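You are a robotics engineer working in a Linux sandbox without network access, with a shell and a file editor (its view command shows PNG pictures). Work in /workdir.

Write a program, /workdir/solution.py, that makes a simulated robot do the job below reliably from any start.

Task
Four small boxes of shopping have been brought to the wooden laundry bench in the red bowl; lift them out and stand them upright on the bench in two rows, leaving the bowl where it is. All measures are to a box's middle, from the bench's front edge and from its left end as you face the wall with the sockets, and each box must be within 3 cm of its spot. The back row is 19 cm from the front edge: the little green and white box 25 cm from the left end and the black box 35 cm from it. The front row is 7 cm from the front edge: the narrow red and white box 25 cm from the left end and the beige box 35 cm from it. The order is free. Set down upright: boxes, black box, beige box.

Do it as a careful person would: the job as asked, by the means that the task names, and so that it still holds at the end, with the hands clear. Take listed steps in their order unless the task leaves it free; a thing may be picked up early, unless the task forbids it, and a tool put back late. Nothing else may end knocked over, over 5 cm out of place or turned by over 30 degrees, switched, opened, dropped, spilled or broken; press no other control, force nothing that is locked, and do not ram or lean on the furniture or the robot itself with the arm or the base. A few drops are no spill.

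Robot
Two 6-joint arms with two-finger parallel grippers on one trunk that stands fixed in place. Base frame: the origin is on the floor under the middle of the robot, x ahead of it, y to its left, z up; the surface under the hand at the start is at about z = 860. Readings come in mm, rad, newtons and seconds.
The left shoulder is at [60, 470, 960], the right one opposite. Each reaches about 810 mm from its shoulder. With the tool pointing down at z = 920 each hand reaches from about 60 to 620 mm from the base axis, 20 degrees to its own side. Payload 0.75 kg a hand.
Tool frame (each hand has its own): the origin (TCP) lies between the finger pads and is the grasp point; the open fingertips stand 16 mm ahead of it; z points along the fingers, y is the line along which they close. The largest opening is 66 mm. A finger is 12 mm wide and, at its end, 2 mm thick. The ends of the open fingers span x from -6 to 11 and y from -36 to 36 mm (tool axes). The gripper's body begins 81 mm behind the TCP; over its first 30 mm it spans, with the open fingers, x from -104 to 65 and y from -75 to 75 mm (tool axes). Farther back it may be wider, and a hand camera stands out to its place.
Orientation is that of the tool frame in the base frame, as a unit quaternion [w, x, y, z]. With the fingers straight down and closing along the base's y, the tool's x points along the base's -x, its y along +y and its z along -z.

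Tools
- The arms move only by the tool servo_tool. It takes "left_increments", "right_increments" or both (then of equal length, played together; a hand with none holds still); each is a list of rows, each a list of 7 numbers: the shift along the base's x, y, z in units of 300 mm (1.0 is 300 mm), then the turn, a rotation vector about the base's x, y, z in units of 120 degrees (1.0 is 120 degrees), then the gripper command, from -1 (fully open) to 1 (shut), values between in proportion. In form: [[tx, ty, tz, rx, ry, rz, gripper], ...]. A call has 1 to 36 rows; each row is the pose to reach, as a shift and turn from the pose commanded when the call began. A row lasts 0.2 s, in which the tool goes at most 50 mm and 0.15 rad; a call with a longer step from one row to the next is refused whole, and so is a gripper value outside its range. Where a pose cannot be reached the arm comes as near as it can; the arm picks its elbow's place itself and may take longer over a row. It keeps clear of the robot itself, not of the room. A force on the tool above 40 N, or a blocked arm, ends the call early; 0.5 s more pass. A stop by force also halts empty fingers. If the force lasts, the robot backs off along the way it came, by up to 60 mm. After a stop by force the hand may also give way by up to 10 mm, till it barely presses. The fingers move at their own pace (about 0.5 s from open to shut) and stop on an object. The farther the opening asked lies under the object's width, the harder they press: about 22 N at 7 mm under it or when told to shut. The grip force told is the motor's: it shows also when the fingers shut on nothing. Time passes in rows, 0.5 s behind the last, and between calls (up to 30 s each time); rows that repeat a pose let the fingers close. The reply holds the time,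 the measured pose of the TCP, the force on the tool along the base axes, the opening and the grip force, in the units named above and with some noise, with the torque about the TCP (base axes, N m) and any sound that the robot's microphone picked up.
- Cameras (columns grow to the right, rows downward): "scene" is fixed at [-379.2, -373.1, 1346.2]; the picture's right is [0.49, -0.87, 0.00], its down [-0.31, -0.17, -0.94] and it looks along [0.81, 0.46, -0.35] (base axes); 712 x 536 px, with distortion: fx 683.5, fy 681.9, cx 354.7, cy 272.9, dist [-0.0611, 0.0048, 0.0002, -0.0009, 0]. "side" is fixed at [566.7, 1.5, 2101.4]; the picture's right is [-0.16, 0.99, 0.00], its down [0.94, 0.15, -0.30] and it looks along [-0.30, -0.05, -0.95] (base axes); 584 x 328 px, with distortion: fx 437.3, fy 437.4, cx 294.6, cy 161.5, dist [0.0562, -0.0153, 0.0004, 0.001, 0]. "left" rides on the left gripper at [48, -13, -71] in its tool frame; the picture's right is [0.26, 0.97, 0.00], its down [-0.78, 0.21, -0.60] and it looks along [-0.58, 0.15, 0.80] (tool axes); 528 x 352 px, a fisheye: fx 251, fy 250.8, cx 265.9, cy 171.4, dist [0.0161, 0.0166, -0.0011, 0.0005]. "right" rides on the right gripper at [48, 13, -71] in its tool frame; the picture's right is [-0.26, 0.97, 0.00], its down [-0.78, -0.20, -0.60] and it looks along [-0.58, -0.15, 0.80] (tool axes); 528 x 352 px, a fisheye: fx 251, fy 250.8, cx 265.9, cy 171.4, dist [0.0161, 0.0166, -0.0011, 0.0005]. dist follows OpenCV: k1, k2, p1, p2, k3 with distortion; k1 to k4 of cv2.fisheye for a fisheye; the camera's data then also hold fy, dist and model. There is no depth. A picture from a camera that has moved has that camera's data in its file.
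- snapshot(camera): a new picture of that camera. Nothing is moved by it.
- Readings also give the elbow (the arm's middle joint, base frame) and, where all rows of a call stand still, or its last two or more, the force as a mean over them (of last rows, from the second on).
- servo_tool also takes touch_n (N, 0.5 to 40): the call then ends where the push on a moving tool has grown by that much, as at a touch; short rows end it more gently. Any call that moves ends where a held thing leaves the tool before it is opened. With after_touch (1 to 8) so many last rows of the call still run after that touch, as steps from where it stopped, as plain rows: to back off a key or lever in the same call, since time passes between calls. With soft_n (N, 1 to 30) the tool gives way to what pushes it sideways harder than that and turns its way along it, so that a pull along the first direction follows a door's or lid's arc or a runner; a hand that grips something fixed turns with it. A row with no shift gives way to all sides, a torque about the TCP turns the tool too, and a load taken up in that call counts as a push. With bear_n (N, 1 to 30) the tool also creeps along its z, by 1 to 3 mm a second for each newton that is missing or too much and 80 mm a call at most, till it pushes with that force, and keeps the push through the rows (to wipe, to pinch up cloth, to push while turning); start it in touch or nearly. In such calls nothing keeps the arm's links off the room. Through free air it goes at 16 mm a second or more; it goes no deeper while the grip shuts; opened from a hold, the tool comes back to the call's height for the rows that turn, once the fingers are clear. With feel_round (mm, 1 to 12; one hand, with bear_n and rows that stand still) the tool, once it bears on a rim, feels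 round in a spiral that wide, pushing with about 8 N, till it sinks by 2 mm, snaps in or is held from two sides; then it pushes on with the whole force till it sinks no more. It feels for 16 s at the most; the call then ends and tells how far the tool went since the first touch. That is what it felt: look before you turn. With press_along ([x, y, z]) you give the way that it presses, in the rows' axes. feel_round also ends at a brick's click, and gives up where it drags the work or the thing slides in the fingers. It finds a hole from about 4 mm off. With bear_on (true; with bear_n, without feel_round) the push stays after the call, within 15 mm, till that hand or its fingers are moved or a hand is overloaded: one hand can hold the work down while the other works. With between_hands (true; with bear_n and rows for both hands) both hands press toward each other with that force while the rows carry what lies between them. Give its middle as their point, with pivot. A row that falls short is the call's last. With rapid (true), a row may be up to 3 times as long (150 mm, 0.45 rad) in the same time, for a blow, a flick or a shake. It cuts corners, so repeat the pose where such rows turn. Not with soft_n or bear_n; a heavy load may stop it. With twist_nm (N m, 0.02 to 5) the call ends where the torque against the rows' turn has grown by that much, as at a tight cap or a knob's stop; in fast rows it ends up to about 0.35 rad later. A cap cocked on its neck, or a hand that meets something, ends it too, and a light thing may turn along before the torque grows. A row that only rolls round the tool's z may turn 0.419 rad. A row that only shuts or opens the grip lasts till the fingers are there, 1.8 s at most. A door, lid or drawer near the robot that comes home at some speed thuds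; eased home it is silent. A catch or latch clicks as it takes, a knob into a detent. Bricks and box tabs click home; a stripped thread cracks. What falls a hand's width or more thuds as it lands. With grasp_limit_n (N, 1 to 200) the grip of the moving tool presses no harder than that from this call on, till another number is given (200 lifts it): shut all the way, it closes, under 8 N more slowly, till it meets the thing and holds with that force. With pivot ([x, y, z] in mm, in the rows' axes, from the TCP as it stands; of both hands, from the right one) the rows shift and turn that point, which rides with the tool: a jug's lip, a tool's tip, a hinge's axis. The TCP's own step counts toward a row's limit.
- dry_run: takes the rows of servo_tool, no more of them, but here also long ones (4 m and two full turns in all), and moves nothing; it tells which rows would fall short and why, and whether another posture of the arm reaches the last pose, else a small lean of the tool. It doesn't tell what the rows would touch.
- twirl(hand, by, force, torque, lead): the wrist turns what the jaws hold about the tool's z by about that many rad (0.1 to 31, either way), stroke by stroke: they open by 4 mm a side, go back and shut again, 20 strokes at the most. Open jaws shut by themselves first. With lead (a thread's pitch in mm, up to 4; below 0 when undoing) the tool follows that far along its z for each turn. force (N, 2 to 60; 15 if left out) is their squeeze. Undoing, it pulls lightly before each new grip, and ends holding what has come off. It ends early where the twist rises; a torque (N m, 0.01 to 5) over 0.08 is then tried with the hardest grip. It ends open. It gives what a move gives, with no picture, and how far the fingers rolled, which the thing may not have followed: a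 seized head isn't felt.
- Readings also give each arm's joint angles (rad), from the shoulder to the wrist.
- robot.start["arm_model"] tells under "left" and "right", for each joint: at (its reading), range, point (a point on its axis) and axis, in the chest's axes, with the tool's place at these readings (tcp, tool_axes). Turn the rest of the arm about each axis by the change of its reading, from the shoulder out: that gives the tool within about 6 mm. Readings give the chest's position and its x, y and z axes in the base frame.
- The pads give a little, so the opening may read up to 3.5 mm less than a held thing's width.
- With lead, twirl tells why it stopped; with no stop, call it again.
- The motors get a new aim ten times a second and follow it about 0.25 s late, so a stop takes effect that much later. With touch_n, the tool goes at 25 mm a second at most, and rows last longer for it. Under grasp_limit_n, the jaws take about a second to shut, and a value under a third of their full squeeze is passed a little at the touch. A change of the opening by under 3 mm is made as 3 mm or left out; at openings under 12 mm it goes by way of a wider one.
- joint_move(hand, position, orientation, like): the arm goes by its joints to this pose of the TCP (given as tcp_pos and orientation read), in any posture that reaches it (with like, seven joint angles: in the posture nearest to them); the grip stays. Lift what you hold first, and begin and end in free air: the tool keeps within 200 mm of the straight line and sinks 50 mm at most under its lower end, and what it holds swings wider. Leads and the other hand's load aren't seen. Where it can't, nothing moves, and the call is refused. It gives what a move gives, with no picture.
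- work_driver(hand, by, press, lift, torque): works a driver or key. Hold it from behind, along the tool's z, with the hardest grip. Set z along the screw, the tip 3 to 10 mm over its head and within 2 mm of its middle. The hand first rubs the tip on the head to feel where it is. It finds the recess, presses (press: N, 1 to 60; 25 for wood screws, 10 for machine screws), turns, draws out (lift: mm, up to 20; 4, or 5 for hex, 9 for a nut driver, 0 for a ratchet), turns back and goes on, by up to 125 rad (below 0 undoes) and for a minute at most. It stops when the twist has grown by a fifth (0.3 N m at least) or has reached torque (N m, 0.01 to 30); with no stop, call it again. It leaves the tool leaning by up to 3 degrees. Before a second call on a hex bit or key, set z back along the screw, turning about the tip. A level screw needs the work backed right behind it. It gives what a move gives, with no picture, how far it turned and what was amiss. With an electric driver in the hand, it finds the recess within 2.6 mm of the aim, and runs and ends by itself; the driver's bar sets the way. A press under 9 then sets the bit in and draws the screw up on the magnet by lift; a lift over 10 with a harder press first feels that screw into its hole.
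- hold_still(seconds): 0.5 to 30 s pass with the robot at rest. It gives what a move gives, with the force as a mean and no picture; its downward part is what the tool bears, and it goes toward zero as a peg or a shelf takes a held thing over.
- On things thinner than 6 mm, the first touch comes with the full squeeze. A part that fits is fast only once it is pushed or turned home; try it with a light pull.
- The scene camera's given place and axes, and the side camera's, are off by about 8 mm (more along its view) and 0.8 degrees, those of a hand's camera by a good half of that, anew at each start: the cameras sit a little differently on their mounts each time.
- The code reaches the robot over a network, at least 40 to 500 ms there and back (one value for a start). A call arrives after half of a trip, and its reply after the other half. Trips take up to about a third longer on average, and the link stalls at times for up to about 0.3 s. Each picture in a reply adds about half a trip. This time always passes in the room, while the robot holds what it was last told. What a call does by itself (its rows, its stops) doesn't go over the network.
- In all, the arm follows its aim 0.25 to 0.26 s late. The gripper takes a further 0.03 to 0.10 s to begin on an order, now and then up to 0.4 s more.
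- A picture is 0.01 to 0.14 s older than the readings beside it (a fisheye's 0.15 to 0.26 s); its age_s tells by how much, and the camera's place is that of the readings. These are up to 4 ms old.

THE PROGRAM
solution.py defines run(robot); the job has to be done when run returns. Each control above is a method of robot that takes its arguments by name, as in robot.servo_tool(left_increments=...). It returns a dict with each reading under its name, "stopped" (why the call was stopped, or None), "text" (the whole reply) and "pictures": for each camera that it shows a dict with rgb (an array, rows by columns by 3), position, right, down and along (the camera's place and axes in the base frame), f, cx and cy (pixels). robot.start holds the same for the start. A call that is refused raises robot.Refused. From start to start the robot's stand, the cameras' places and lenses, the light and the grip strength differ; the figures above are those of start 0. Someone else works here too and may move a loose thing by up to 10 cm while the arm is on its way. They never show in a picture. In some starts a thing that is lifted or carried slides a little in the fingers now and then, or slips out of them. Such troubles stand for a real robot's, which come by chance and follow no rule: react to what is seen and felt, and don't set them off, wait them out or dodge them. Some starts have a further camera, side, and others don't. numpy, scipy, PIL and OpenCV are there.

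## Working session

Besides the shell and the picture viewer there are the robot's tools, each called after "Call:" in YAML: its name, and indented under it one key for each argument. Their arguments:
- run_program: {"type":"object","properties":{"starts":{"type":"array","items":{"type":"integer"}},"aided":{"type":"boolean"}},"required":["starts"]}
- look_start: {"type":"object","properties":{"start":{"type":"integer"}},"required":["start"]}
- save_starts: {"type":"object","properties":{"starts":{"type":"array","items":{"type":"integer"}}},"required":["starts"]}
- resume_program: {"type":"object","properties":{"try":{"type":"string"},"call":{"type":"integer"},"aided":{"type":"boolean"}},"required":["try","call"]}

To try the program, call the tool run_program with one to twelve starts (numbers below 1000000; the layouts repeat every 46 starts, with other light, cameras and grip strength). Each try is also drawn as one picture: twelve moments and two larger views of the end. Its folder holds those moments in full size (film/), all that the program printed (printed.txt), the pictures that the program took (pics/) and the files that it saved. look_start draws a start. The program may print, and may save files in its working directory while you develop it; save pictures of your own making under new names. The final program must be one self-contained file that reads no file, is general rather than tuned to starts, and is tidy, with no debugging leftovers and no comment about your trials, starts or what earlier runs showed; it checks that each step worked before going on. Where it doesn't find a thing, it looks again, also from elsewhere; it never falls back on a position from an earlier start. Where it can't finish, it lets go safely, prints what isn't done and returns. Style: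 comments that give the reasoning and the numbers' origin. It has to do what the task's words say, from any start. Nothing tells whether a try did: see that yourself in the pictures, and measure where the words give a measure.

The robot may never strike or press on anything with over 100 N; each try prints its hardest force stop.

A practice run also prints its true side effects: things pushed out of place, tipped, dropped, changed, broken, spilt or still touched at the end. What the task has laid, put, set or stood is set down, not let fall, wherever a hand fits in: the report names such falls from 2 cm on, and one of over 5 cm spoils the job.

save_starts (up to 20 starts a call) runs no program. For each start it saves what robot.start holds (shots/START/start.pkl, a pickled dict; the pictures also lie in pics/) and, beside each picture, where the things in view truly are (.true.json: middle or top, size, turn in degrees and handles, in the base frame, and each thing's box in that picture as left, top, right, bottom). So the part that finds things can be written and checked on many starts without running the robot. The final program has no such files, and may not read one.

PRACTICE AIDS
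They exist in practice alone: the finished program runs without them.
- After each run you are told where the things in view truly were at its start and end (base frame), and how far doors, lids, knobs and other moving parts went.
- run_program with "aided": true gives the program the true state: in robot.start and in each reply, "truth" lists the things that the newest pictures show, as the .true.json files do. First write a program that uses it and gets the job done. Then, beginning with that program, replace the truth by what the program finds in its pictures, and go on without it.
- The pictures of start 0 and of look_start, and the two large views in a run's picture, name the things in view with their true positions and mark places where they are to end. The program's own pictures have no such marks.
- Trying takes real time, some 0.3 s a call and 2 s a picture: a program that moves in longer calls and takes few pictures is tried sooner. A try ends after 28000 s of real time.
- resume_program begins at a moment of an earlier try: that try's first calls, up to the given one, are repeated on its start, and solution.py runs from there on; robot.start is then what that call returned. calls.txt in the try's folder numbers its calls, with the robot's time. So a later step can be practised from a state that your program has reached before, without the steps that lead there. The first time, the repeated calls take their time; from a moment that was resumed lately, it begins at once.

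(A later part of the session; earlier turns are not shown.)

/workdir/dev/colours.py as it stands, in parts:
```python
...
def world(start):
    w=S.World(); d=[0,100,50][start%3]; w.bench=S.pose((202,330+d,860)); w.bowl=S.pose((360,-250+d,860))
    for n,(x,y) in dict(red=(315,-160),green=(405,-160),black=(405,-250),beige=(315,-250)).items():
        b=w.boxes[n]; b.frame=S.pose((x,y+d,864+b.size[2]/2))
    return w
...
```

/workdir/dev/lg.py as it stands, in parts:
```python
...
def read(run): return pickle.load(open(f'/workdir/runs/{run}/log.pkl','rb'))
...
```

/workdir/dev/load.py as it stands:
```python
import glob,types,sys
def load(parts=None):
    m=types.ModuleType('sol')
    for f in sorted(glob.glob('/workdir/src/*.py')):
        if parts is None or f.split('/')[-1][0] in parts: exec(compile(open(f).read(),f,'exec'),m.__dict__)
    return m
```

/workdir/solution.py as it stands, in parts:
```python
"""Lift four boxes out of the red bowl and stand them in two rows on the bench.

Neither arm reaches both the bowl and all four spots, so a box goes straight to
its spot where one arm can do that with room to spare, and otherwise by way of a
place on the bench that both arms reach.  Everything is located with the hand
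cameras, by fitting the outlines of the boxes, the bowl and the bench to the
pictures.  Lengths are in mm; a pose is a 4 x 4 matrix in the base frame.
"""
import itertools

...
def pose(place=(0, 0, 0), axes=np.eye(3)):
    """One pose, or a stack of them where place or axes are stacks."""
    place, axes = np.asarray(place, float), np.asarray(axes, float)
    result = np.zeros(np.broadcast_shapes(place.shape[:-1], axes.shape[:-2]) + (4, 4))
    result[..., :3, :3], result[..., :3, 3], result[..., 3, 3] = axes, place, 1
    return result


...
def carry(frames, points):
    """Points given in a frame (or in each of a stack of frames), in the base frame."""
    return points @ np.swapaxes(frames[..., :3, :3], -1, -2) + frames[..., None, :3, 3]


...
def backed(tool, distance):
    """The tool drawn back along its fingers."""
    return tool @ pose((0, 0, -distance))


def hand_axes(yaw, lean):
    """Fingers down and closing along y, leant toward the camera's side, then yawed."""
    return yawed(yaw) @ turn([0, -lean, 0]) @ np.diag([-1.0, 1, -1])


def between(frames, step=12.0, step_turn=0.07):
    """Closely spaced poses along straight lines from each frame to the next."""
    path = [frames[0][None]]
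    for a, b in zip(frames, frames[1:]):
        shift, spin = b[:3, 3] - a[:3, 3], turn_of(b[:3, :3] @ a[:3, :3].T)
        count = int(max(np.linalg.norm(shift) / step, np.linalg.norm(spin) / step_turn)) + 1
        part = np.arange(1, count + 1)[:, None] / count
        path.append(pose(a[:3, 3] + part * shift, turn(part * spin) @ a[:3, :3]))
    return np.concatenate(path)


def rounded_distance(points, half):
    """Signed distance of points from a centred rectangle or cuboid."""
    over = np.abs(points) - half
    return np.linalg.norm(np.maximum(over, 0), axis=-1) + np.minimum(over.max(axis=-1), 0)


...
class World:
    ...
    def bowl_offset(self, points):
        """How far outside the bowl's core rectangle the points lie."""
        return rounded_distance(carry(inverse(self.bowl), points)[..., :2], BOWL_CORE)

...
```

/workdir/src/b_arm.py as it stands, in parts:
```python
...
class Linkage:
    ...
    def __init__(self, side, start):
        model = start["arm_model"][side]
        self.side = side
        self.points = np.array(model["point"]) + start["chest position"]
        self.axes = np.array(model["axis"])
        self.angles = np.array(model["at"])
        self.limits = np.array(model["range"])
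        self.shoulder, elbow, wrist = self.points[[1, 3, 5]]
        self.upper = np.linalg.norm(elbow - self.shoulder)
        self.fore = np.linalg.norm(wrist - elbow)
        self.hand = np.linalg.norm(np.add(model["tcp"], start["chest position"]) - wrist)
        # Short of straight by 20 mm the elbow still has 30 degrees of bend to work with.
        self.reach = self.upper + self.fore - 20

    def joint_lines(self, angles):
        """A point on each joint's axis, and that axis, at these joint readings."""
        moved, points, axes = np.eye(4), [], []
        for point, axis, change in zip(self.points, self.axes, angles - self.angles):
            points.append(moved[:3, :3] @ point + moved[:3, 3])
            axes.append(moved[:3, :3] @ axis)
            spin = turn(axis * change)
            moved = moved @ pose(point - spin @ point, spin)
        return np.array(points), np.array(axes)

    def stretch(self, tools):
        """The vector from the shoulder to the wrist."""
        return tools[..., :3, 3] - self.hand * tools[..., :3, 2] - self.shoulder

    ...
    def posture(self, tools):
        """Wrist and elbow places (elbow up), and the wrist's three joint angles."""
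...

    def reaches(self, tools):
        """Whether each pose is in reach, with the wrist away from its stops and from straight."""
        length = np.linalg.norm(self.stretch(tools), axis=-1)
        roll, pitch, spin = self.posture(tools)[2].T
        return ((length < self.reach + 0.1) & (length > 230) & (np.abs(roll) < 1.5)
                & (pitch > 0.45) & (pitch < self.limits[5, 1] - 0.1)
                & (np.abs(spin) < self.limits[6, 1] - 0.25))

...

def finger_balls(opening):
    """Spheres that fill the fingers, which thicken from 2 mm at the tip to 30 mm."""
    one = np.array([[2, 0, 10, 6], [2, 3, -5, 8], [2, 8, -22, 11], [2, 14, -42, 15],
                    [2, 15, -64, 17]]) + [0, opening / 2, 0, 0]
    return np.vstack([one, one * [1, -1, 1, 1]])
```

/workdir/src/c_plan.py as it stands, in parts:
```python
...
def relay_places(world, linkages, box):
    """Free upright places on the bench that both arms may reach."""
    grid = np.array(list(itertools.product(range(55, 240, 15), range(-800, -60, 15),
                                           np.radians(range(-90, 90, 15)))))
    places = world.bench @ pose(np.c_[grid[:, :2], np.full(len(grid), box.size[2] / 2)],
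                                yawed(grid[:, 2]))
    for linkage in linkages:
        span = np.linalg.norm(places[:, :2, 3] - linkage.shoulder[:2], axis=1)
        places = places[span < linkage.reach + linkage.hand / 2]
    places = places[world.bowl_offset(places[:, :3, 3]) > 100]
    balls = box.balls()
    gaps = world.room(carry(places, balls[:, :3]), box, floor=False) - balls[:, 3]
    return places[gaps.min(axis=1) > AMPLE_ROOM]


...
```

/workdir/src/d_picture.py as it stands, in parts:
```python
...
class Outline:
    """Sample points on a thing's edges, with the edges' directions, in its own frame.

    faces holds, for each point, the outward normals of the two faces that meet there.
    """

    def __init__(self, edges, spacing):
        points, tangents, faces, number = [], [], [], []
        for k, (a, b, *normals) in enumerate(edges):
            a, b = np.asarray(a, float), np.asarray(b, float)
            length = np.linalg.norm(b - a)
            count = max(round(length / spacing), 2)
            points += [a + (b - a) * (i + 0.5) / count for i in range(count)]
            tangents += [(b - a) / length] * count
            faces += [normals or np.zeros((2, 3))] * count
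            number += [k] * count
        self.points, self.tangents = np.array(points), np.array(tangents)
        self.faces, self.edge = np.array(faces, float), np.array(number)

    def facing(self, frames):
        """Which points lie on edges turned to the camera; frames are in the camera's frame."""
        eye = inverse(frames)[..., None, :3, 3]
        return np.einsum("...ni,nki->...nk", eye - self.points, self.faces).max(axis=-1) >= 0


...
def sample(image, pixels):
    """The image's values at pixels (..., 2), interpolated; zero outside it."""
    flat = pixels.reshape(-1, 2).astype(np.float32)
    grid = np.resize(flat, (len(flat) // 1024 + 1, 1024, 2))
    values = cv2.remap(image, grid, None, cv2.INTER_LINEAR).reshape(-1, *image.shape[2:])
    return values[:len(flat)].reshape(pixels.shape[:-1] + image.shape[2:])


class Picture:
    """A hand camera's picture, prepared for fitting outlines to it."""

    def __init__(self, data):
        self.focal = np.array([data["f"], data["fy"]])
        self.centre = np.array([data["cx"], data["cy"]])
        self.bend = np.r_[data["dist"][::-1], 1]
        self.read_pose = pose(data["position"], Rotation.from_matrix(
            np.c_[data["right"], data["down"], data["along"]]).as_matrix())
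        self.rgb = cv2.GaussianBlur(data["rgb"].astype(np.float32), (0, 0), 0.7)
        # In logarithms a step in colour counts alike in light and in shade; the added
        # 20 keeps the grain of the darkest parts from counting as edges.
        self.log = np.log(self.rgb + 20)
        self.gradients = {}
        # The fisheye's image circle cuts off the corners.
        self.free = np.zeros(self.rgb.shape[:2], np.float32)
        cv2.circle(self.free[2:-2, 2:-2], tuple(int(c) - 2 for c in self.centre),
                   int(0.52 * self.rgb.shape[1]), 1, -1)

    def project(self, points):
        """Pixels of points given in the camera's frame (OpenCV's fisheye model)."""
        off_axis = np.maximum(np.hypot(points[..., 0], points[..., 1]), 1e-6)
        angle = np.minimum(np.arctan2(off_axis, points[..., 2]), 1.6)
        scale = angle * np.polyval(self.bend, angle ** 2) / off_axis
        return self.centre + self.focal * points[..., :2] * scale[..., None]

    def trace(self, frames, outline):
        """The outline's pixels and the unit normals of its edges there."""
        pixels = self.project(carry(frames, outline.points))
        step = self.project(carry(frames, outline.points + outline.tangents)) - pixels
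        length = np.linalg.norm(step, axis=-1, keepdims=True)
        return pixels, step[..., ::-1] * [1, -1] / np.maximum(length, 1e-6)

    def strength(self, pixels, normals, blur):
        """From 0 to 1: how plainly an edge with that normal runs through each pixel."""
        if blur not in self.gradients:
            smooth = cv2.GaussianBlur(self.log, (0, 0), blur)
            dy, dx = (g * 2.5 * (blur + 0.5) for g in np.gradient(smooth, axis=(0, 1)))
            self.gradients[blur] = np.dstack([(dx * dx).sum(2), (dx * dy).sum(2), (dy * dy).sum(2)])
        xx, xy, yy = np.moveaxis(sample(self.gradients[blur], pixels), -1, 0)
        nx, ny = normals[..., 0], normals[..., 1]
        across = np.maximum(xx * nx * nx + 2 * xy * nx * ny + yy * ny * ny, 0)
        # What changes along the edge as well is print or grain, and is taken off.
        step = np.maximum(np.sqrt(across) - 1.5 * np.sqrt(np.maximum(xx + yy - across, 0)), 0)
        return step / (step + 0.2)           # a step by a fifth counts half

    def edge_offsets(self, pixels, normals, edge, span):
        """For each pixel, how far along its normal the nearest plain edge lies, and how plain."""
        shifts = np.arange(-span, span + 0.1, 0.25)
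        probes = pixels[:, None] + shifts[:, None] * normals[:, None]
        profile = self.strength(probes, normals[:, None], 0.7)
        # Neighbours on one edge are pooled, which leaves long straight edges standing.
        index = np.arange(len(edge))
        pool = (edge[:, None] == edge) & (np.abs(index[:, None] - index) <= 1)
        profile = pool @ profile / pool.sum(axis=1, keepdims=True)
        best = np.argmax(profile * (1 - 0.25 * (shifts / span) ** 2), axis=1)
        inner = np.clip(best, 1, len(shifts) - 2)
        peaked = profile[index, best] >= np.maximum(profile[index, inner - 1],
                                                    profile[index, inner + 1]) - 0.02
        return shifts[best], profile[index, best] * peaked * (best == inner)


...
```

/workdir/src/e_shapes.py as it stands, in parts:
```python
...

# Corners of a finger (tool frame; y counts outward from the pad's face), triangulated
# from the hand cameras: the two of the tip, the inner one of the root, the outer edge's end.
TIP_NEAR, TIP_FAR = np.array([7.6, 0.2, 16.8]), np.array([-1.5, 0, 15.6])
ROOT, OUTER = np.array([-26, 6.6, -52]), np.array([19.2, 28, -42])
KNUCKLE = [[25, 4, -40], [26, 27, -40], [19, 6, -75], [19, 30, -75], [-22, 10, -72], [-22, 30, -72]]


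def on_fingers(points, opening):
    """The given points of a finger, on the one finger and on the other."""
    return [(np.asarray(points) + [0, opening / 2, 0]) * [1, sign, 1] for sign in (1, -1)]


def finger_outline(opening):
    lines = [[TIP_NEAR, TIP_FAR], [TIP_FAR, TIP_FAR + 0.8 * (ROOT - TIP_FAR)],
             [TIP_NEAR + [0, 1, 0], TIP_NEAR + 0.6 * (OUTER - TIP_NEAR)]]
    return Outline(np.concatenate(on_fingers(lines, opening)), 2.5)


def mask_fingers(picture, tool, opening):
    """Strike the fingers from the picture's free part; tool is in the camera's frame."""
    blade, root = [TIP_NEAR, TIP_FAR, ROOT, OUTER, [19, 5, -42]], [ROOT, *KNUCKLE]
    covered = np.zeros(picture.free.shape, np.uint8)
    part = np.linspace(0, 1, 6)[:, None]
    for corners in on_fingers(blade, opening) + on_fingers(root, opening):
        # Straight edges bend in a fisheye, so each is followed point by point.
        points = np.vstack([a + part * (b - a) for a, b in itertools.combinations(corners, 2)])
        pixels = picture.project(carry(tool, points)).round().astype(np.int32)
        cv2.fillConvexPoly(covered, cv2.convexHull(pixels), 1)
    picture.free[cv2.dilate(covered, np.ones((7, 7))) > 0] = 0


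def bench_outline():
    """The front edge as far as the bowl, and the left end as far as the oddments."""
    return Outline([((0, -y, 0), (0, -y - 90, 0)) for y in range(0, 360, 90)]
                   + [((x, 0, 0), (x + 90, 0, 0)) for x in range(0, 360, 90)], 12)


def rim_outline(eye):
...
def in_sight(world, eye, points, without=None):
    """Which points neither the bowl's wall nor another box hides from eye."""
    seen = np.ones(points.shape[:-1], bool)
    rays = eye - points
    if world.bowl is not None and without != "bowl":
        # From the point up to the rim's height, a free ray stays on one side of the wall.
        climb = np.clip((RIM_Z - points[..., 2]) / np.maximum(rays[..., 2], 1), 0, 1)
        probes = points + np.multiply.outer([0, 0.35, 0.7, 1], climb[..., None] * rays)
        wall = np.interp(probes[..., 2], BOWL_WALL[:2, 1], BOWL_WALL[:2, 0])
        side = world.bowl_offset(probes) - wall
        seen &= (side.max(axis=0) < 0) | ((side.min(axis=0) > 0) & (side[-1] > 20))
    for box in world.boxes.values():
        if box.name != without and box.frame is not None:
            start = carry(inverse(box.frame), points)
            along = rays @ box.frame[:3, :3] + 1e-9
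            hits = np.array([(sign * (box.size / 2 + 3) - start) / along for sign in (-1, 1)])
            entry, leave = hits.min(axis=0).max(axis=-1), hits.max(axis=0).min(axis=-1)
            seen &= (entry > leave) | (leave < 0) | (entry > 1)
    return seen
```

View /workdir/view/a.png

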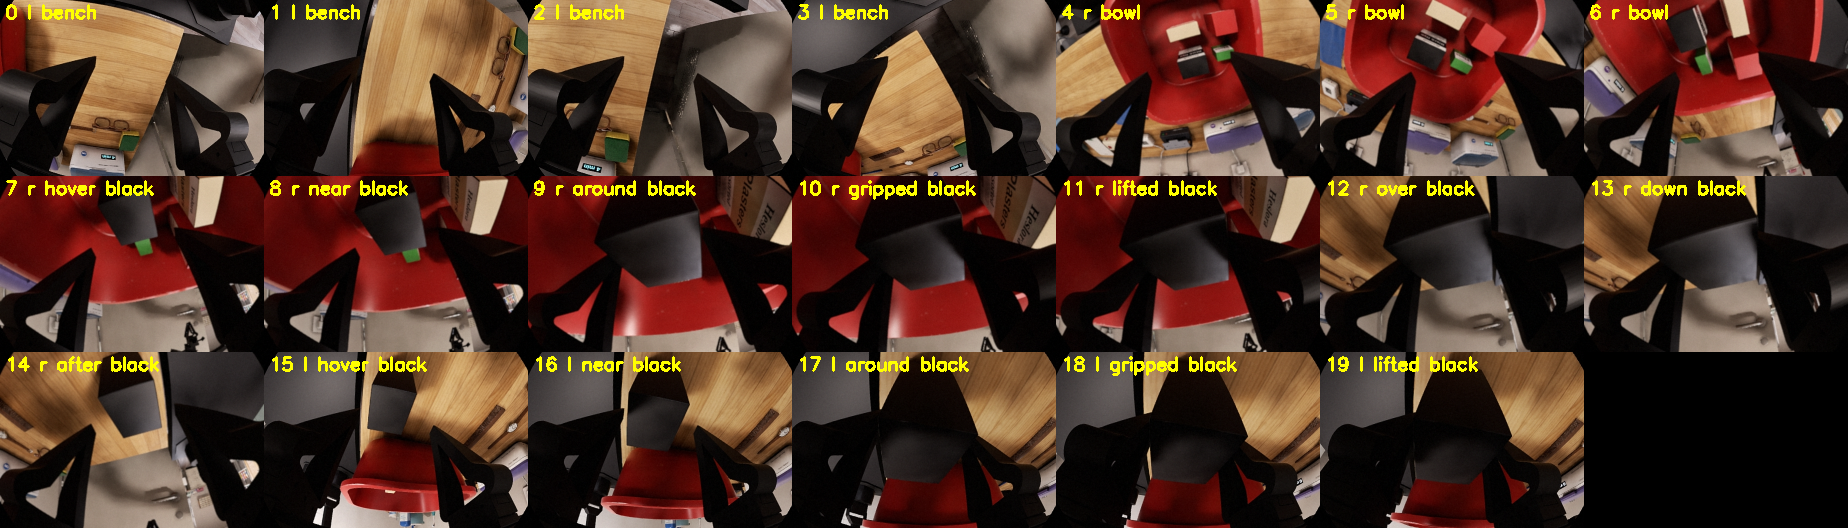

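```bash
cd /workdir; cp -r src src_old1; cat > src/a_head.py <<'EOF'
"""Lift four boxes out of the red bowl and stand them in two rows on the bench.

Neither arm reaches both the bowl and all four spots, so a box goes straight to
its spot where one arm can do that with room to spare, and otherwise by way of a
place on the bench that both arms reach.  Everything is located with the hand
cameras, by fitting the outlines of the boxes, the bowl and the bench to the
pictures; the same fits tell how far each hand truly is from where it is read.
Lengths are in mm; a pose or frame is a 4 x 4 matrix, in the base frame unless said.
"""
import itertools

import cv2
import numpy as np
from scipy.optimize import least_squares
from scipy.spatial.transform import Rotation

# ---------------------------------------------------------------- the job

# Each box's measured size (through its two labelled faces, across them, height) and
# its spot as the task gives it (from the bench's front edge, from its left end).
# Tall boxes come first, since a short one is hard to reach beside them.
SIZES = {"black": (50, 70, 100), "red": (50, 50, 120),
         "green": (25, 50, 70), "beige": (30, 70, 100)}
SPOTS = {"black": (190, 350), "red": (70, 250),
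         "green": (190, 250), "beige": (70, 350)}

BENCH_Z = 860.0          # the surface under the hands, from the robot's description
BENCH_FREE = 285.0       # oddments lie on the bench from this far behind its edge
BOWL_FLOOR_Z = BENCH_Z + 4.0
RIM_Z = BENCH_Z + 150.0
# The bowl (360 x 320 x 150) is a rectangle with these half sides, grown outward
# by the first number of each pair at the height given by the second.
BOWL_CORE = np.array([95.0, 75.0])
BOWL_WALL = np.array([[45, BENCH_Z + 2], [69, RIM_Z - 3], [82, RIM_Z - 4], [82, RIM_Z - 14]])
RIM_OUT, RIM_ROLL = 77.0, 8.0    # the rolled rim: its middle's offset and its radius

OPEN = 66.0              # the gripper's largest opening


# ---------------------------------------------------------------- geometry

def turn(vector):
    return Rotation.from_rotvec(vector).as_matrix()


def turn_of(matrix):
    return Rotation.from_matrix(matrix).as_rotvec()


def pose(place=(0, 0, 0), axes=np.eye(3)):
    """One pose, or a stack of them where place or axes are stacks."""
    place, axes = np.asarray(place, float), np.asarray(axes, float)
    result = np.zeros(np.broadcast_shapes(place.shape[:-1], axes.shape[:-2]) + (4, 4))
    result[..., :3, :3], result[..., :3, 3], result[..., 3, 3] = axes, place, 1
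    return result


def yawed(angle):
    return turn(np.multiply.outer(angle, [0, 0, 1.0]))


def inverse(frame):
    return np.linalg.inv(frame)


def carry(frames, points):
    """Points given in a frame (or in each of a stack of frames), in the base frame."""
    return points @ np.swapaxes(frames[..., :3, :3], -1, -2) + frames[..., None, :3, 3]


def displaced(frame, twist):
    """The frame shifted and turned about its origin by a twist (six numbers, base axes)."""
    return pose(frame[..., :3, 3] + twist[..., :3], turn(twist[..., 3:]) @ frame[..., :3, :3])


def twist_to(target, frame):
    """The twist that displaces frame to target."""
    spin = turn_of(target[..., :3, :3] @ np.swapaxes(frame[..., :3, :3], -1, -2))
    return np.concatenate([target[..., :3, 3] - frame[..., :3, 3], spin], axis=-1)


def apart(one, other):
    return np.linalg.norm(one[..., :3, 3] - other[..., :3, 3], axis=-1)


def raised(frame, height):
    return pose((0, 0, height)) @ frame


def backed(tool, distance):
    """The tool drawn back along its fingers."""
    return tool @ pose((0, 0, -distance))


def hand_axes(yaw, lean):
    """Fingers down and closing along y, leant toward the camera's side, then yawed."""
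    return yawed(yaw) @ turn([0, -lean, 0]) @ np.diag([-1.0, 1, -1])


def between(frames, step=12.0, step_turn=0.07):
    """Closely spaced poses along straight lines from each frame to the next."""
    path = [frames[0][None]]
    for a, b in zip(frames, frames[1:]):
        twist = twist_to(b, a)
        count = int(max(apart(a, b) / step, np.linalg.norm(twist[3:]) / step_turn)) + 1
        path.append(displaced(a, np.arange(1, count + 1)[:, None] / count * twist))
    return np.concatenate(path)


def grid(*ranges):
    """All combinations of the ranges' values, one to a row."""
    return np.stack(np.meshgrid(*ranges, indexing="ij"), axis=-1).reshape(-1, len(ranges))


def rounded_distance(points, half):
    """Signed distance of points from a centred rectangle or cuboid."""
    over = np.abs(points) - half
    return np.linalg.norm(np.maximum(over, 0), axis=-1) + np.minimum(over.max(axis=-1), 0)
EOF
cat > src/b_picture.py <<'EOF'


# ---------------------------------------------------------------- pictures

class Outline:
    """Sample points on a thing's edges, with the edges' directions, in its own frame.

    An edge is its two ends, and optionally two normals: it shows only to an eye on the
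    outer side of one of them.  With a hue (weights of log red, green and blue) the edges
    run anticlockwise and count only where that hue is stronger inside than outside.
    """

    def __init__(self, edges, spacing, hue=None):
        points, tangents, faces, number = [], [], [], []
        for k, (a, b, *normals) in enumerate(edges):
            a, b = np.asarray(a, float), np.asarray(b, float)
            length = np.linalg.norm(b - a)
            count = max(round(length / spacing), 1)
            points += [a + (b - a) * (i + 0.5) / count for i in range(count)]
            tangents += [(b - a) / length] * count
            faces += [normals or np.zeros((2, 3))] * count
            number += [k] * count
        self.points, self.tangents = np.array(points), np.array(tangents)
        self.faces, self.edge, self.hue = np.array(faces, float), np.array(number), hue

    def facing(self, frames):
        """Which points lie on edges turned to the camera; frames are in the camera's frame."""
        eye = inverse(frames)[..., None, :3, 3]
        return np.einsum("...ni,nki->...nk", eye - self.points, self.faces).max(axis=-1) >= 0


def sample(image, pixels):
    """The image's values at pixels (..., 2), interpolated; zero outside it."""
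    flat = pixels.reshape(-1, 2).astype(np.float32)
    block = np.resize(flat, (len(flat) // 1024 + 1, 1024, 2))     # remap takes no long rows
    values = cv2.remap(image, block, None, cv2.INTER_LINEAR).reshape(-1, *image.shape[2:])
    return values[:len(flat)].reshape(pixels.shape[:-1] + image.shape[2:])


class Picture:
    """A hand camera's picture, prepared for fitting outlines to it."""

    def __init__(self, data):
        self.focal = np.array([data["f"], data["fy"]])
        self.centre = np.array([data["cx"], data["cy"]])
        self.bend = np.r_[data["dist"][::-1], 1]
        self.read_pose = pose(data["position"], Rotation.from_matrix(
            np.c_[data["right"], data["down"], data["along"]]).as_matrix())
        # In logarithms a step in colour counts alike in light and in shade; the added
        # 20 keeps the grain of the darkest parts from counting as edges.
        self.log = np.log(cv2.GaussianBlur(data["rgb"].astype(np.float32), (0, 0), 0.7) + 20)
        self.gradients = {}
        # The part that shows the room; the fisheye's image circle cuts off the corners.
        self.free = np.zeros(self.log.shape[:2], np.float32)
        cv2.circle(self.free, tuple(self.centre.astype(int)), int(0.52 * self.log.shape[1]), 1, -1)
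        self.free[[0, 1, -2, -1]] = self.free[:, [0, 1, -2, -1]] = 0

    def project(self, points):
        """Pixels of points given in the camera's frame (OpenCV's fisheye model)."""
        off_axis = np.maximum(np.hypot(points[..., 0], points[..., 1]), 1e-6)
        angle = np.minimum(np.arctan2(off_axis, points[..., 2]), 1.6)
        scale = angle * np.polyval(self.bend, angle ** 2) / off_axis
        return self.centre + self.focal * points[..., :2] * scale[..., None]

    def trace(self, frames, outline):
        """The outline's pixels and the unit normals of its edges there."""
        pixels = self.project(carry(frames, outline.points))
        step = self.project(carry(frames, outline.points + outline.tangents)) - pixels
        length = np.linalg.norm(step, axis=-1, keepdims=True)
        return pixels, step[..., ::-1] * [1, -1] / np.maximum(length, 1e-6)

    def strength(self, pixels, normals, blur, hue):
        """From 0 to 1: how plainly an edge with that normal runs through each pixel."""
        if blur not in self.gradients:
            smooth = cv2.GaussianBlur(self.log, (0, 0), blur)
            # Scaled so that the slope at a blurred step equals the step's height.
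            self.gradients[blur] = [g * 2.5 * (blur + 0.5) for g in np.gradient(smooth, axis=(1, 0))]
        dx, dy = (sample(slope, pixels) for slope in self.gradients[blur])
        nx, ny = normals[..., :1].astype(np.float32), normals[..., 1:].astype(np.float32)
        across, along = dx * nx + dy * ny, dy * nx - dx * ny
        if hue is None:
            across, along = np.linalg.norm(across, axis=-1), np.linalg.norm(along, axis=-1)
        else:
            across, along = across @ hue, np.abs(along @ hue)
        # What changes along the edge as well is print or grain, and is taken off.
        step = np.maximum(across - 1.5 * along, 0)
        return step / (step + 0.2)           # a step by a fifth counts half

    def edge_offsets(self, pixels, normals, outline, span):
        """For each pixel, how far along its normal the nearest plain edge lies, and how plain."""
        shifts = np.arange(-span, span + 0.1, 0.25)
        probes = pixels[:, None] + shifts[:, None] * normals[:, None]
        profile = self.strength(probes, normals[:, None], 0.7, outline.hue)
        # Neighbours on one edge are pooled, which leaves long straight edges standing.
        index = np.arange(len(pixels))
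        pool = (outline.edge[:, None] == outline.edge) & (np.abs(index[:, None] - index) <= 1)
        profile = pool @ profile / pool.sum(axis=1, keepdims=True)
        best = np.argmax(profile, axis=1)
        return shifts[best], profile[index, best] * (np.abs(shifts[best]) < span)

    def likeness(self, pixels, colour):
        """From 0 to 1: whether log red/green, log green/blue and brightness are in range."""
        red, green, blue = np.moveaxis(sample(self.log, pixels), -1, 0)
        values = np.stack([red - green, green - blue, np.maximum(red, green)], axis=-1)
        low, high = np.transpose(colour)
        beyond = np.maximum(low - values, values - high) / [0.12, 0.12, 0.3]
        return np.clip(1 - beyond, 0, 1).prod(axis=-1)


CHANCE = 0.25            # about the edge strength that a misplaced outline gathers


def support(picture, outline, frames, shown, blur):
    """How well the shown points of an outline lie on edges, for each frame."""
    pixels, normals = picture.trace(frames, outline)
    gain = picture.strength(pixels, normals, blur, outline.hue) - CHANCE
    return (shown * sample(picture.free, pixels) * gain).sum(axis=-1)


class Fit:
    """An outline fitted to a picture.

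    frames_at maps deviations (each with a standard spread of one) to the outline's frame
    in the camera's frame; shown tells which points of the outline nothing hides.
    """

    def __init__(self, picture, outline, shown, frames_at, count):
        # First by trials drawn round the best so far, ever closer, as the picture sharpens.
        draw = np.random.default_rng(0)
        best, cover = np.zeros(count), 1.5 * np.eye(count)
        for blur in (5, 5, 3, 3, 2, 2, 1):
            trials = draw.multivariate_normal(best, cover, 200)
            trials[0] = best
            merit = support(picture, outline, frames_at(trials), shown, blur)
            ranked = trials[np.argsort(0.25 * np.square(trials).sum(axis=1) - merit)[:20]]
            best = ranked[0]
            cover = 0.15 * cover + 0.85 * (ranked - best).T @ (ranked - best) / len(ranked)
        # Then by least squares to the edges nearby.  Each point is taken as good to only
        # 2 px, since neighbours share the errors of the shape and the lens.
        for span in (4, 2):
            pixels, normals = picture.trace(frames_at(best), outline)
            offsets, plain = picture.edge_offsets(pixels, normals, outline, span)
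            used = shown & (sample(picture.free, pixels) > 0.99)
            weights = used * plain * (plain > CHANCE) / 2

            def misses(deviations):
                moved = picture.project(carry(frames_at(deviations), outline.points)) - pixels
                miss = (moved * normals).sum(axis=1) - offsets
                return np.r_[weights * miss / (1 + miss ** 2) ** 0.25, deviations]

            result = least_squares(misses, best, method="lm", max_nfev=60)
            best = result.x
        self.deviations, self.cover = best, inverse(result.jac.T @ result.jac)
        self.frame = frames_at(best)
        self.points = used.sum()
        self.quality = 0.0
        if self.points:
            self.quality = CHANCE + support(picture, outline, self.frame, used, 1) / self.points
EOF
cat > src/c_world.py <<'EOF'


# ---------------------------------------------------------------- the things

class Bench:
    """Its frame is at the front left corner, with x toward the wall and y to the left."""
    name, frame = "bench", None

    def outline(self, _eye):
        # Wood is yellower than the grey round it.  From outside, the top's side faces
        # show as well, so each edge is used only from over the bench.
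        inward_x, inward_y = (1, 0, 0), (0, -1, 0)
        front = [((0, -y, 0), (0, -y - 90, 0), inward_x, inward_x) for y in range(0, 630, 90)]
        end = [((x + 90, 0, 0), (x, 0, 0), inward_y, inward_y) for x in range(0, 360, 90)]
        return Outline(front + end, 12, hue=(1.0, 0.5, -1.5))

    def likeness(self, _picture, frames):
        return np.ones(frames.shape[:-2])

    def guesses(self, _world):
        """Any corner that a robot standing about square to the bench has in reach."""
        x, y, yaw = grid(range(130, 290, 10), range(150, 700, 10), np.radians(range(-12, 13, 4))).T
        return pose(np.c_[x, y, np.full(len(x), BENCH_Z)], yawed(yaw))


class Bowl:
    """Its frame is on the bench under its middle, with x along its longer side."""
    name, frame = "bowl", None

    def outline(self, eye):
        """The outer contour of the rolled rim, seen from eye (in the bowl's frame)."""
        ring = []
        for quarter, corner in enumerate([(1, 1), (-1, 1), (-1, -1), (1, -1)]):
            for angle in np.linspace(0, np.pi / 2, 7) + quarter * np.pi / 2:
                outward = np.array([np.cos(angle), np.sin(angle), 0])
                middle = np.r_[BOWL_CORE * corner, RIM_Z - BENCH_Z - RIM_ROLL] + RIM_OUT * outward
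                # The sight line grazes the roll where the roll's normal is square to it.
                sight = middle - eye
                normal = np.array([0, 0, sight @ outward]) - sight[2] * outward
                ring.append(middle + RIM_ROLL * normal / np.linalg.norm(normal))
        return Outline(zip(ring, ring[1:] + ring[:1]), 14, hue=(1.0, -1.0, 0.0))

    def likeness(self, _picture, frames):
        return np.ones(frames.shape[:-2])

    def guesses(self, _world):
        x, y, yaw = grid(range(250, 500, 14), range(-560, 160, 14), np.radians(range(-90, 90, 15))).T
        return pose(np.c_[x, y, np.full(len(x), BENCH_Z)], yawed(yaw))

    def offset(self, points):
        """How far outside the core rectangle the points lie."""
        return rounded_distance(carry(inverse(self.frame), points)[..., :2], BOWL_CORE)


# The ranges of Picture.likeness for each box's top, wide enough for any colour cast.
COLOURS = {"black": ((-0.05, 0.28), (-0.05, 0.2), (0, 4.75)),
           "red": ((0.55, 1.5), (-0.05, 0.25), (4.8, 6)),
           "green": ((-0.7, -0.1), (0.4, 1.0), (4.0, 6)),
           "beige": ((-0.03, 0.22), (0.06, 0.32), (5.0, 6))}


class Box:
    """Its frame is at its middle, with the axes in the order of its size."""

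    def __init__(self, name):
        self.name, self.size = name, np.array(SIZES[name], float)
        self.frame = None            # None while it is not known where the box is
        edges = []
        for axis, one, two in itertools.product(range(3), (-1, 1), (-1, 1)):
            along, first, second = np.roll(np.eye(3), -axis, axis=0) * [[1], [one], [two]]
            middle, half = (first + second) * self.size / 2, along * self.size / 2
            edges.append((middle - half, middle + half, first, second))
        self.edges = Outline(edges, 7)

    def outline(self, _eye):
        return self.edges

    def likeness(self, picture, frames):
        """How much of the top has the box's colour; frames are in the camera's frame."""
        spots = grid((-0.33, 0, 0.33), (-0.33, 0, 0.33), [0.5]) * self.size
        pixels = picture.project(carry(frames, spots))
        free = sample(picture.free, pixels)
        liked = free * picture.likeness(pixels, COLOURS[self.name])
        return liked.sum(axis=-1) / np.maximum(free.sum(axis=-1), 3)

    def guesses(self, world):
        """Upright places on the bowl's floor and on the bench round it."""
        x, y = grid(range(10, 340, 6), range(-900, 0, 6)).T
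        places = carry(world.bench.frame, np.c_[x, y, np.full(len(x), self.size[2] / 2)])
        offset = world.bowl.offset(places)
        places[offset < 45, 2] += BOWL_FLOOR_Z - BENCH_Z
        places = places[(offset < 40) | (offset > 65)]
        return pose(places[:, None], yawed(np.radians(range(-90, 90, 15)))).reshape(-1, 4, 4)

    def height(self, frame):
        """Its extent in the vertical."""
        return np.abs(frame[2, :3]) @ self.size

    def balls(self):
        """Small spheres (x, y, z, radius) along its outline."""
        spots = grid((-1, 0, 1), (-1, 0, 1), (-1, -0.5, 0, 0.5, 1))
        spots = spots[spots[:, :2].any(axis=1)] * (self.size / 2 - 4)
        return np.c_[spots, np.full(len(spots), 5)]


class World:
    """What is known of the bench, the bowl and the boxes."""

    def __init__(self):
        self.bench, self.bowl = Bench(), Bowl()
        self.boxes = [Box(name) for name in SIZES]
        self.things = [self.bowl, self.bench, *self.boxes]

    def known_boxes(self, without=None):
        return [box for box in self.boxes if box.frame is not None and box is not without]

    def spot(self, box, half_turn=False):
        back, along = SPOTS[box.name]
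        return self.bench.frame @ pose((back, -along, box.size[2] / 2), yawed(np.pi * half_turn))

    def room(self, points, without=None, floor=True):
        """Distance from each point to the nearest thing that must not be touched."""
        flat = points.reshape(-1, 3)
        section = np.c_[self.bowl.offset(flat), flat[:, 2]]
        gaps = []
        for a, b in zip(BOWL_WALL, BOWL_WALL[1:]):
            part = np.clip((section - a) @ (b - a) / np.sum((b - a) ** 2), 0, 1)
            gaps.append(np.linalg.norm(section - a - part[:, None] * (b - a), axis=1) - 3)
        x, y, z = carry(inverse(self.bench.frame), flat).T
        gaps.append(np.maximum(BENCH_FREE - x, z - 55))     # comb, watch, glasses: under 55 mm
        gaps.append(480 - x)                                # the appliances at the wall
        gaps.append(np.maximum(-x, 210 - 0.4 * x - y))      # the door beyond the left end
        if floor:
            gaps.append(flat[:, 2] - BOWL_FLOOR_Z)
        for box in self.known_boxes(without):
            gaps.append(rounded_distance(carry(inverse(box.frame), flat), box.size / 2))
        return np.min(gaps, axis=0).reshape(points.shape[:-1])

    def in_sight(self, eye, points, without):
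        """Which points neither the bowl's wall nor a box hides from eye."""
        seen = np.ones(points.shape[:-1], bool)
        rays = eye - points
        if self.bowl.frame is not None and without is not self.bowl:
            # From the point up to the rim's height, a free ray stays on one side of the wall.
            climb = np.clip((RIM_Z - points[..., 2]) / np.maximum(rays[..., 2], 1), 0, 1)
            probes = points + np.multiply.outer([0, 0.35, 0.7, 1], climb[..., None] * rays)
            wall = np.interp(probes[..., 2], BOWL_WALL[:2, 1], BOWL_WALL[:2, 0])
            side = self.bowl.offset(probes) - wall
            seen &= (side.max(axis=0) < 0) | ((side.min(axis=0) > 0) & (side[-1] > 20))
        for box in self.known_boxes(without):
            start = carry(inverse(box.frame), points)
            along = rays @ box.frame[:3, :3] + 1e-9
            hits = np.array([(sign * (box.size / 2 + 2) - start) / along for sign in (-1, 1)])
            entry, leave = hits.min(axis=0).max(axis=-1), hits.max(axis=0).min(axis=-1)
            seen &= (entry > leave) | (leave < 0) | (entry > 1)
        return seen
EOF
git mv 2>/dev/null; mv src/b_arm.py src/d_arm.py; mv src/c_plan.py src/e_plan.py; rm src/d_picture.py src/e_shapes.py
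python3 - <<'EOF'
import re
s=open('/workdir/src/d_arm.py').read()
a=s.index("    def joint_lines"); b=s.index("    def stretch")
s=s[:a]+s[b:]
s=s.replace('''        self.points = np.array(model["point"]) + start["chest position"]
        self.axes = np.array(model["axis"])
        self.angles = np.array(model["at"])
        self.limits = np.array(model["range"])
        self.shoulder, elbow, wrist = self.points[[1, 3, 5]]
''','''        self.limits = np.array(model["range"])
        self.shoulder, elbow, wrist = np.add(model["point"], start["chest position"])[[1, 3, 5]]
''')
s=s.replace('''    def reaches(self''','''    def joint_twists(self, tool):
        """The tool's twist for a radian of each joint, one to a column."""
        wrist, elbow, _ = (part[0] for part in self.posture(tool[None]))
        across, along = np.cross([0, 0, 1], wrist - self.shoulder), wrist - elbow
        axes = np.array([[0, 0, 1], across, across, along, np.cross(along, tool[:3, 2]), tool[:3, 2]])
        axes /= np.linalg.norm(axes, axis=1, keepdims=True)
        points = np.array([self.shoulder, self.shoulder, elbow, wrist, wrist, wrist])
        return np.c_[np.cross(axes, tool[:3, 3] - points), axes].T

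    def reaches(self''')
a=s.index("def finger_balls")
s=s[:a]+'''# Corners of a finger (tool frame; y counts outward from the pad's face), triangulated
# from the hand cameras: the two of the tip, the inner one of the root, the outer edge's end.
TIP_NEAR, TIP_FAR = np.array([7.6, 0.2, 16.8]), np.array([-1.5, 0, 15.6])
ROOT, OUTER = np.array([-26, 6.6, -52]), np.array([19.2, 28, -42])
KNUCKLE = [[25, 4, -40], [26, 27, -40], [19, 6, -75], [19, 30, -75], [-22, 10, -72], [-22, 30, -72]]


def on_fingers(points, opening):
    """The given points of a finger, on the one finger and on the other."""
    return [(np.asarray(points) + [0, opening / 2, 0]) * [1, sign, 1] for sign in (1, -1)]


def finger_balls(opening):
    """Spheres that fill the fingers, which widen from the tip to 50 x 25 mm at the root."""
    centres = [[3, 0, 10], [2, 3, -5], [-5, 7, -22], [7, 9, -22], [-12, 14, -45], [12, 15, -42],
               [-8, 17, -64], [6, 17, -64]]
    return np.c_[np.vstack(on_fingers(centres, opening)), [6, 9, 9, 10, 13, 14, 15, 15] * 2]


def finger_outline(opening):
    lines = [[TIP_NEAR, TIP_FAR], [TIP_FAR, TIP_FAR + 0.8 * (ROOT - TIP_FAR)],
             [TIP_NEAR + [0, 1, 0], TIP_NEAR + 0.6 * (OUTER - TIP_NEAR)]]
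    return Outline(np.concatenate(on_fingers(lines, opening)), 2.5)


def mask_fingers(picture, tool, opening):
    """Strike the fingers from the picture's free part; tool is in the camera's frame."""
    blade, root = [TIP_NEAR, TIP_FAR, ROOT, OUTER, [19, 5, -42]], [ROOT, *KNUCKLE]
    covered = np.zeros(picture.free.shape, np.uint8)
    part = np.linspace(0, 1, 6)[:, None]
    for corners in on_fingers(blade, opening) + on_fingers(root, opening):
        # Straight edges bend in a fisheye, so each is followed point by point.
        points = np.vstack([a + part * (b - a) for a, b in itertools.combinations(corners, 2)])
        pixels = picture.project(carry(tool, points)).round().astype(np.int32)
        cv2.fillConvexPoly(covered, cv2.convexHull(pixels), 1)
    picture.free[cv2.dilate(covered, np.ones((7, 7))) > 0] = 0
'''
open('/workdir/src/d_arm.py','w').write(s)
s=open('/workdir/src/e_plan.py').read()
s=s.replace('''    grid = np.array(list(itertools.product(range(55, 240, 15), range(-800, -60, 15),
                                           np.radians(range(-90, 90, 15)))))
    places = world.bench @ pose(np.c_[grid[:, :2], np.full(len(grid), box.size[2] / 2)],
                                yawed(grid[:, 2]))
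''','''    x, y, yaw = grid(range(55, 240, 15), range(-800, -60, 15), np.radians(range(-90, 90, 15))).T
    places = world.bench.frame @ pose(np.c_[x, y, np.full(len(x), box.size[2] / 2)], yawed(yaw))
''').replace("world.bowl_offset(","world.bowl.offset(")
open('/workdir/src/e_plan.py','w').write(s)
EOF
cat dev/plantest.py
```

```text
import sys,pickle,time
sys.path.insert(0,'/workdir/dev')
from load import *
import numpy as np
S=load('abc')
np.set_printoptions(precision=0,suppress=True,linewidth=200)
st=pickle.load(open('shots/0/start.pkl','rb'))
L=[S.Linkage(h,st) for h in('left','right')]
def desc(T):
    y=T[:3,1]; yaw=np.degrees(np.arctan2(-y[0],y[1])); lean=np.degrees(np.arcsin(-T[2,0]))
    return f'{T[:3,3]} yaw {yaw:.0f} lean {lean:.0f}'
for d in (0,50,100):
    w=S.World(); w.bench=S.pose((210,330+d,860)); w.bowl=S.pose((360,-250+d,860))
    for n,(x,y) in dict(red=(315,-160),green=(405,-160),black=(405,-250),beige=(315,-250)).items():
        b=w.boxes[n]; b.frame=S.pose((x,y+d,864+b.size[2]/2))
    print('d',d)
    for n in sys.argv[1].split(','):
        b=w.boxes[n]
        for k in range(3):
            t=time.time(); tr,room=S.plan(w,L,b)
            if tr is None: print('  ',n,'NONE'); b.frame=w.spot(b); break
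            print('  ',n,tr.linkage.side,'room %.1f'%room,desc(b.frame@tr.grip),'->',desc(tr.place@tr.grip),'%.1fs'%(time.time()-t))
            b.frame=tr.place
            if np.linalg.norm(b.frame[:3,3]-w.spot(b)[:3,3])<1: break
```

```bash
cd /workdir; ls -la src; sed -n 1,60p src/d_arm.py
```

```text
total 52
drwxr-xr-x  2 agent agent 4096 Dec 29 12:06 .
drwxr-xr-x 10 agent agent 4096 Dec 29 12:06 ..
-rw-r--r--  1 agent agent 4583 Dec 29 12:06 a_head.py
-rw-r--r--  1 agent agent 8465 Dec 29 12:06 b_picture.py
-rw-r--r--  1 agent agent 7732 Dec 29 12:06 c_world.py
-rw-r--r--  1 agent agent 6857 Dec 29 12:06 d_arm.py
-rw-r--r--  1 agent agent 7660 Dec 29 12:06 e_plan.py


# ---------------------------------------------------------------- the arms' build

class Linkage:
    """An arm's kinematics and bulk, from robot.start["arm_model"]."""

    def __init__(self, side, start):
        model = start["arm_model"][side]
        self.side = side
        self.limits = np.array(model["range"])
        self.shoulder, elbow, wrist = np.add(model["point"], start["chest position"])[[1, 3, 5]]
        self.upper = np.linalg.norm(elbow - self.shoulder)
        self.fore = np.linalg.norm(wrist - elbow)
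        self.hand = np.linalg.norm(np.add(model["tcp"], start["chest position"]) - wrist)
        # Short of straight by 20 mm the elbow still has 30 degrees of bend to work with.
        self.reach = self.upper + self.fore - 20

    def stretch(self, tools):
        """The vector from the shoulder to the wrist."""
        return tools[..., :3, 3] - self.hand * tools[..., :3, 2] - self.shoulder

    def drawn_in(self, tools):
        """The poses, pulled toward the shoulder as far as is needed to reach them."""
        stretch = self.stretch(tools)
        excess = np.maximum(1 - self.reach / np.linalg.norm(stretch, axis=-1, keepdims=True), 0)
        return pose(-excess * stretch) @ tools

    def posture(self, tools):
        """Wrist and elbow places (elbow up), and the wrist's three joint angles."""
        stretch = self.stretch(tools)
        length = np.linalg.norm(stretch, axis=-1)
        heading = np.arctan2(stretch[:, 1], stretch[:, 0])
        opening = (self.upper ** 2 + length ** 2 - self.fore ** 2) / (2 * self.upper * length)
        rise = np.arcsin(stretch[:, 2] / length) + np.arccos(np.clip(opening, -1, 1))
        elbow = self.upper * np.c_[np.cos(rise) * np.cos(heading),
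                                   np.cos(rise) * np.sin(heading), np.sin(rise)]
        along = stretch - elbow
        along /= np.linalg.norm(along, axis=1, keepdims=True)
        across = np.c_[-np.sin(heading), np.cos(heading), 0 * heading]
        local = np.stack([np.cross(across, along), across, along], axis=1) @ tools[:, :3, :3]
        joints = np.c_[np.arctan2(local[:, 1, 2], local[:, 0, 2]),
                       np.arccos(np.clip(local[:, 2, 2], -1, 1)),
                       np.arctan2(local[:, 2, 1], -local[:, 2, 0])]
        return stretch + self.shoulder, elbow + self.shoulder, joints

    def joint_twists(self, tool):
        """The tool's twist for a radian of each joint, one to a column."""
        wrist, elbow, _ = (part[0] for part in self.posture(tool[None]))
        across, along = np.cross([0, 0, 1], wrist - self.shoulder), wrist - elbow
        axes = np.array([[0, 0, 1], across, across, along, np.cross(along, tool[:3, 2]), tool[:3, 2]])
        axes /= np.linalg.norm(axes, axis=1, keepdims=True)
        points = np.array([self.shoulder, self.shoulder, elbow, wrist, wrist, wrist])
        return np.c_[np.cross(axes, tool[:3, 3] - points), axes].T

    def reaches(self, tools):
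        """Whether each pose is in reach, with the wrist away from its stops and from straight."""
        length = np.linalg.norm(self.stretch(tools), axis=-1)
        roll, pitch, spin = self.posture(tools)[2].T
        return ((length < self.reach + 0.1) & (length > 230) & (np.abs(roll) < 1.5)
```

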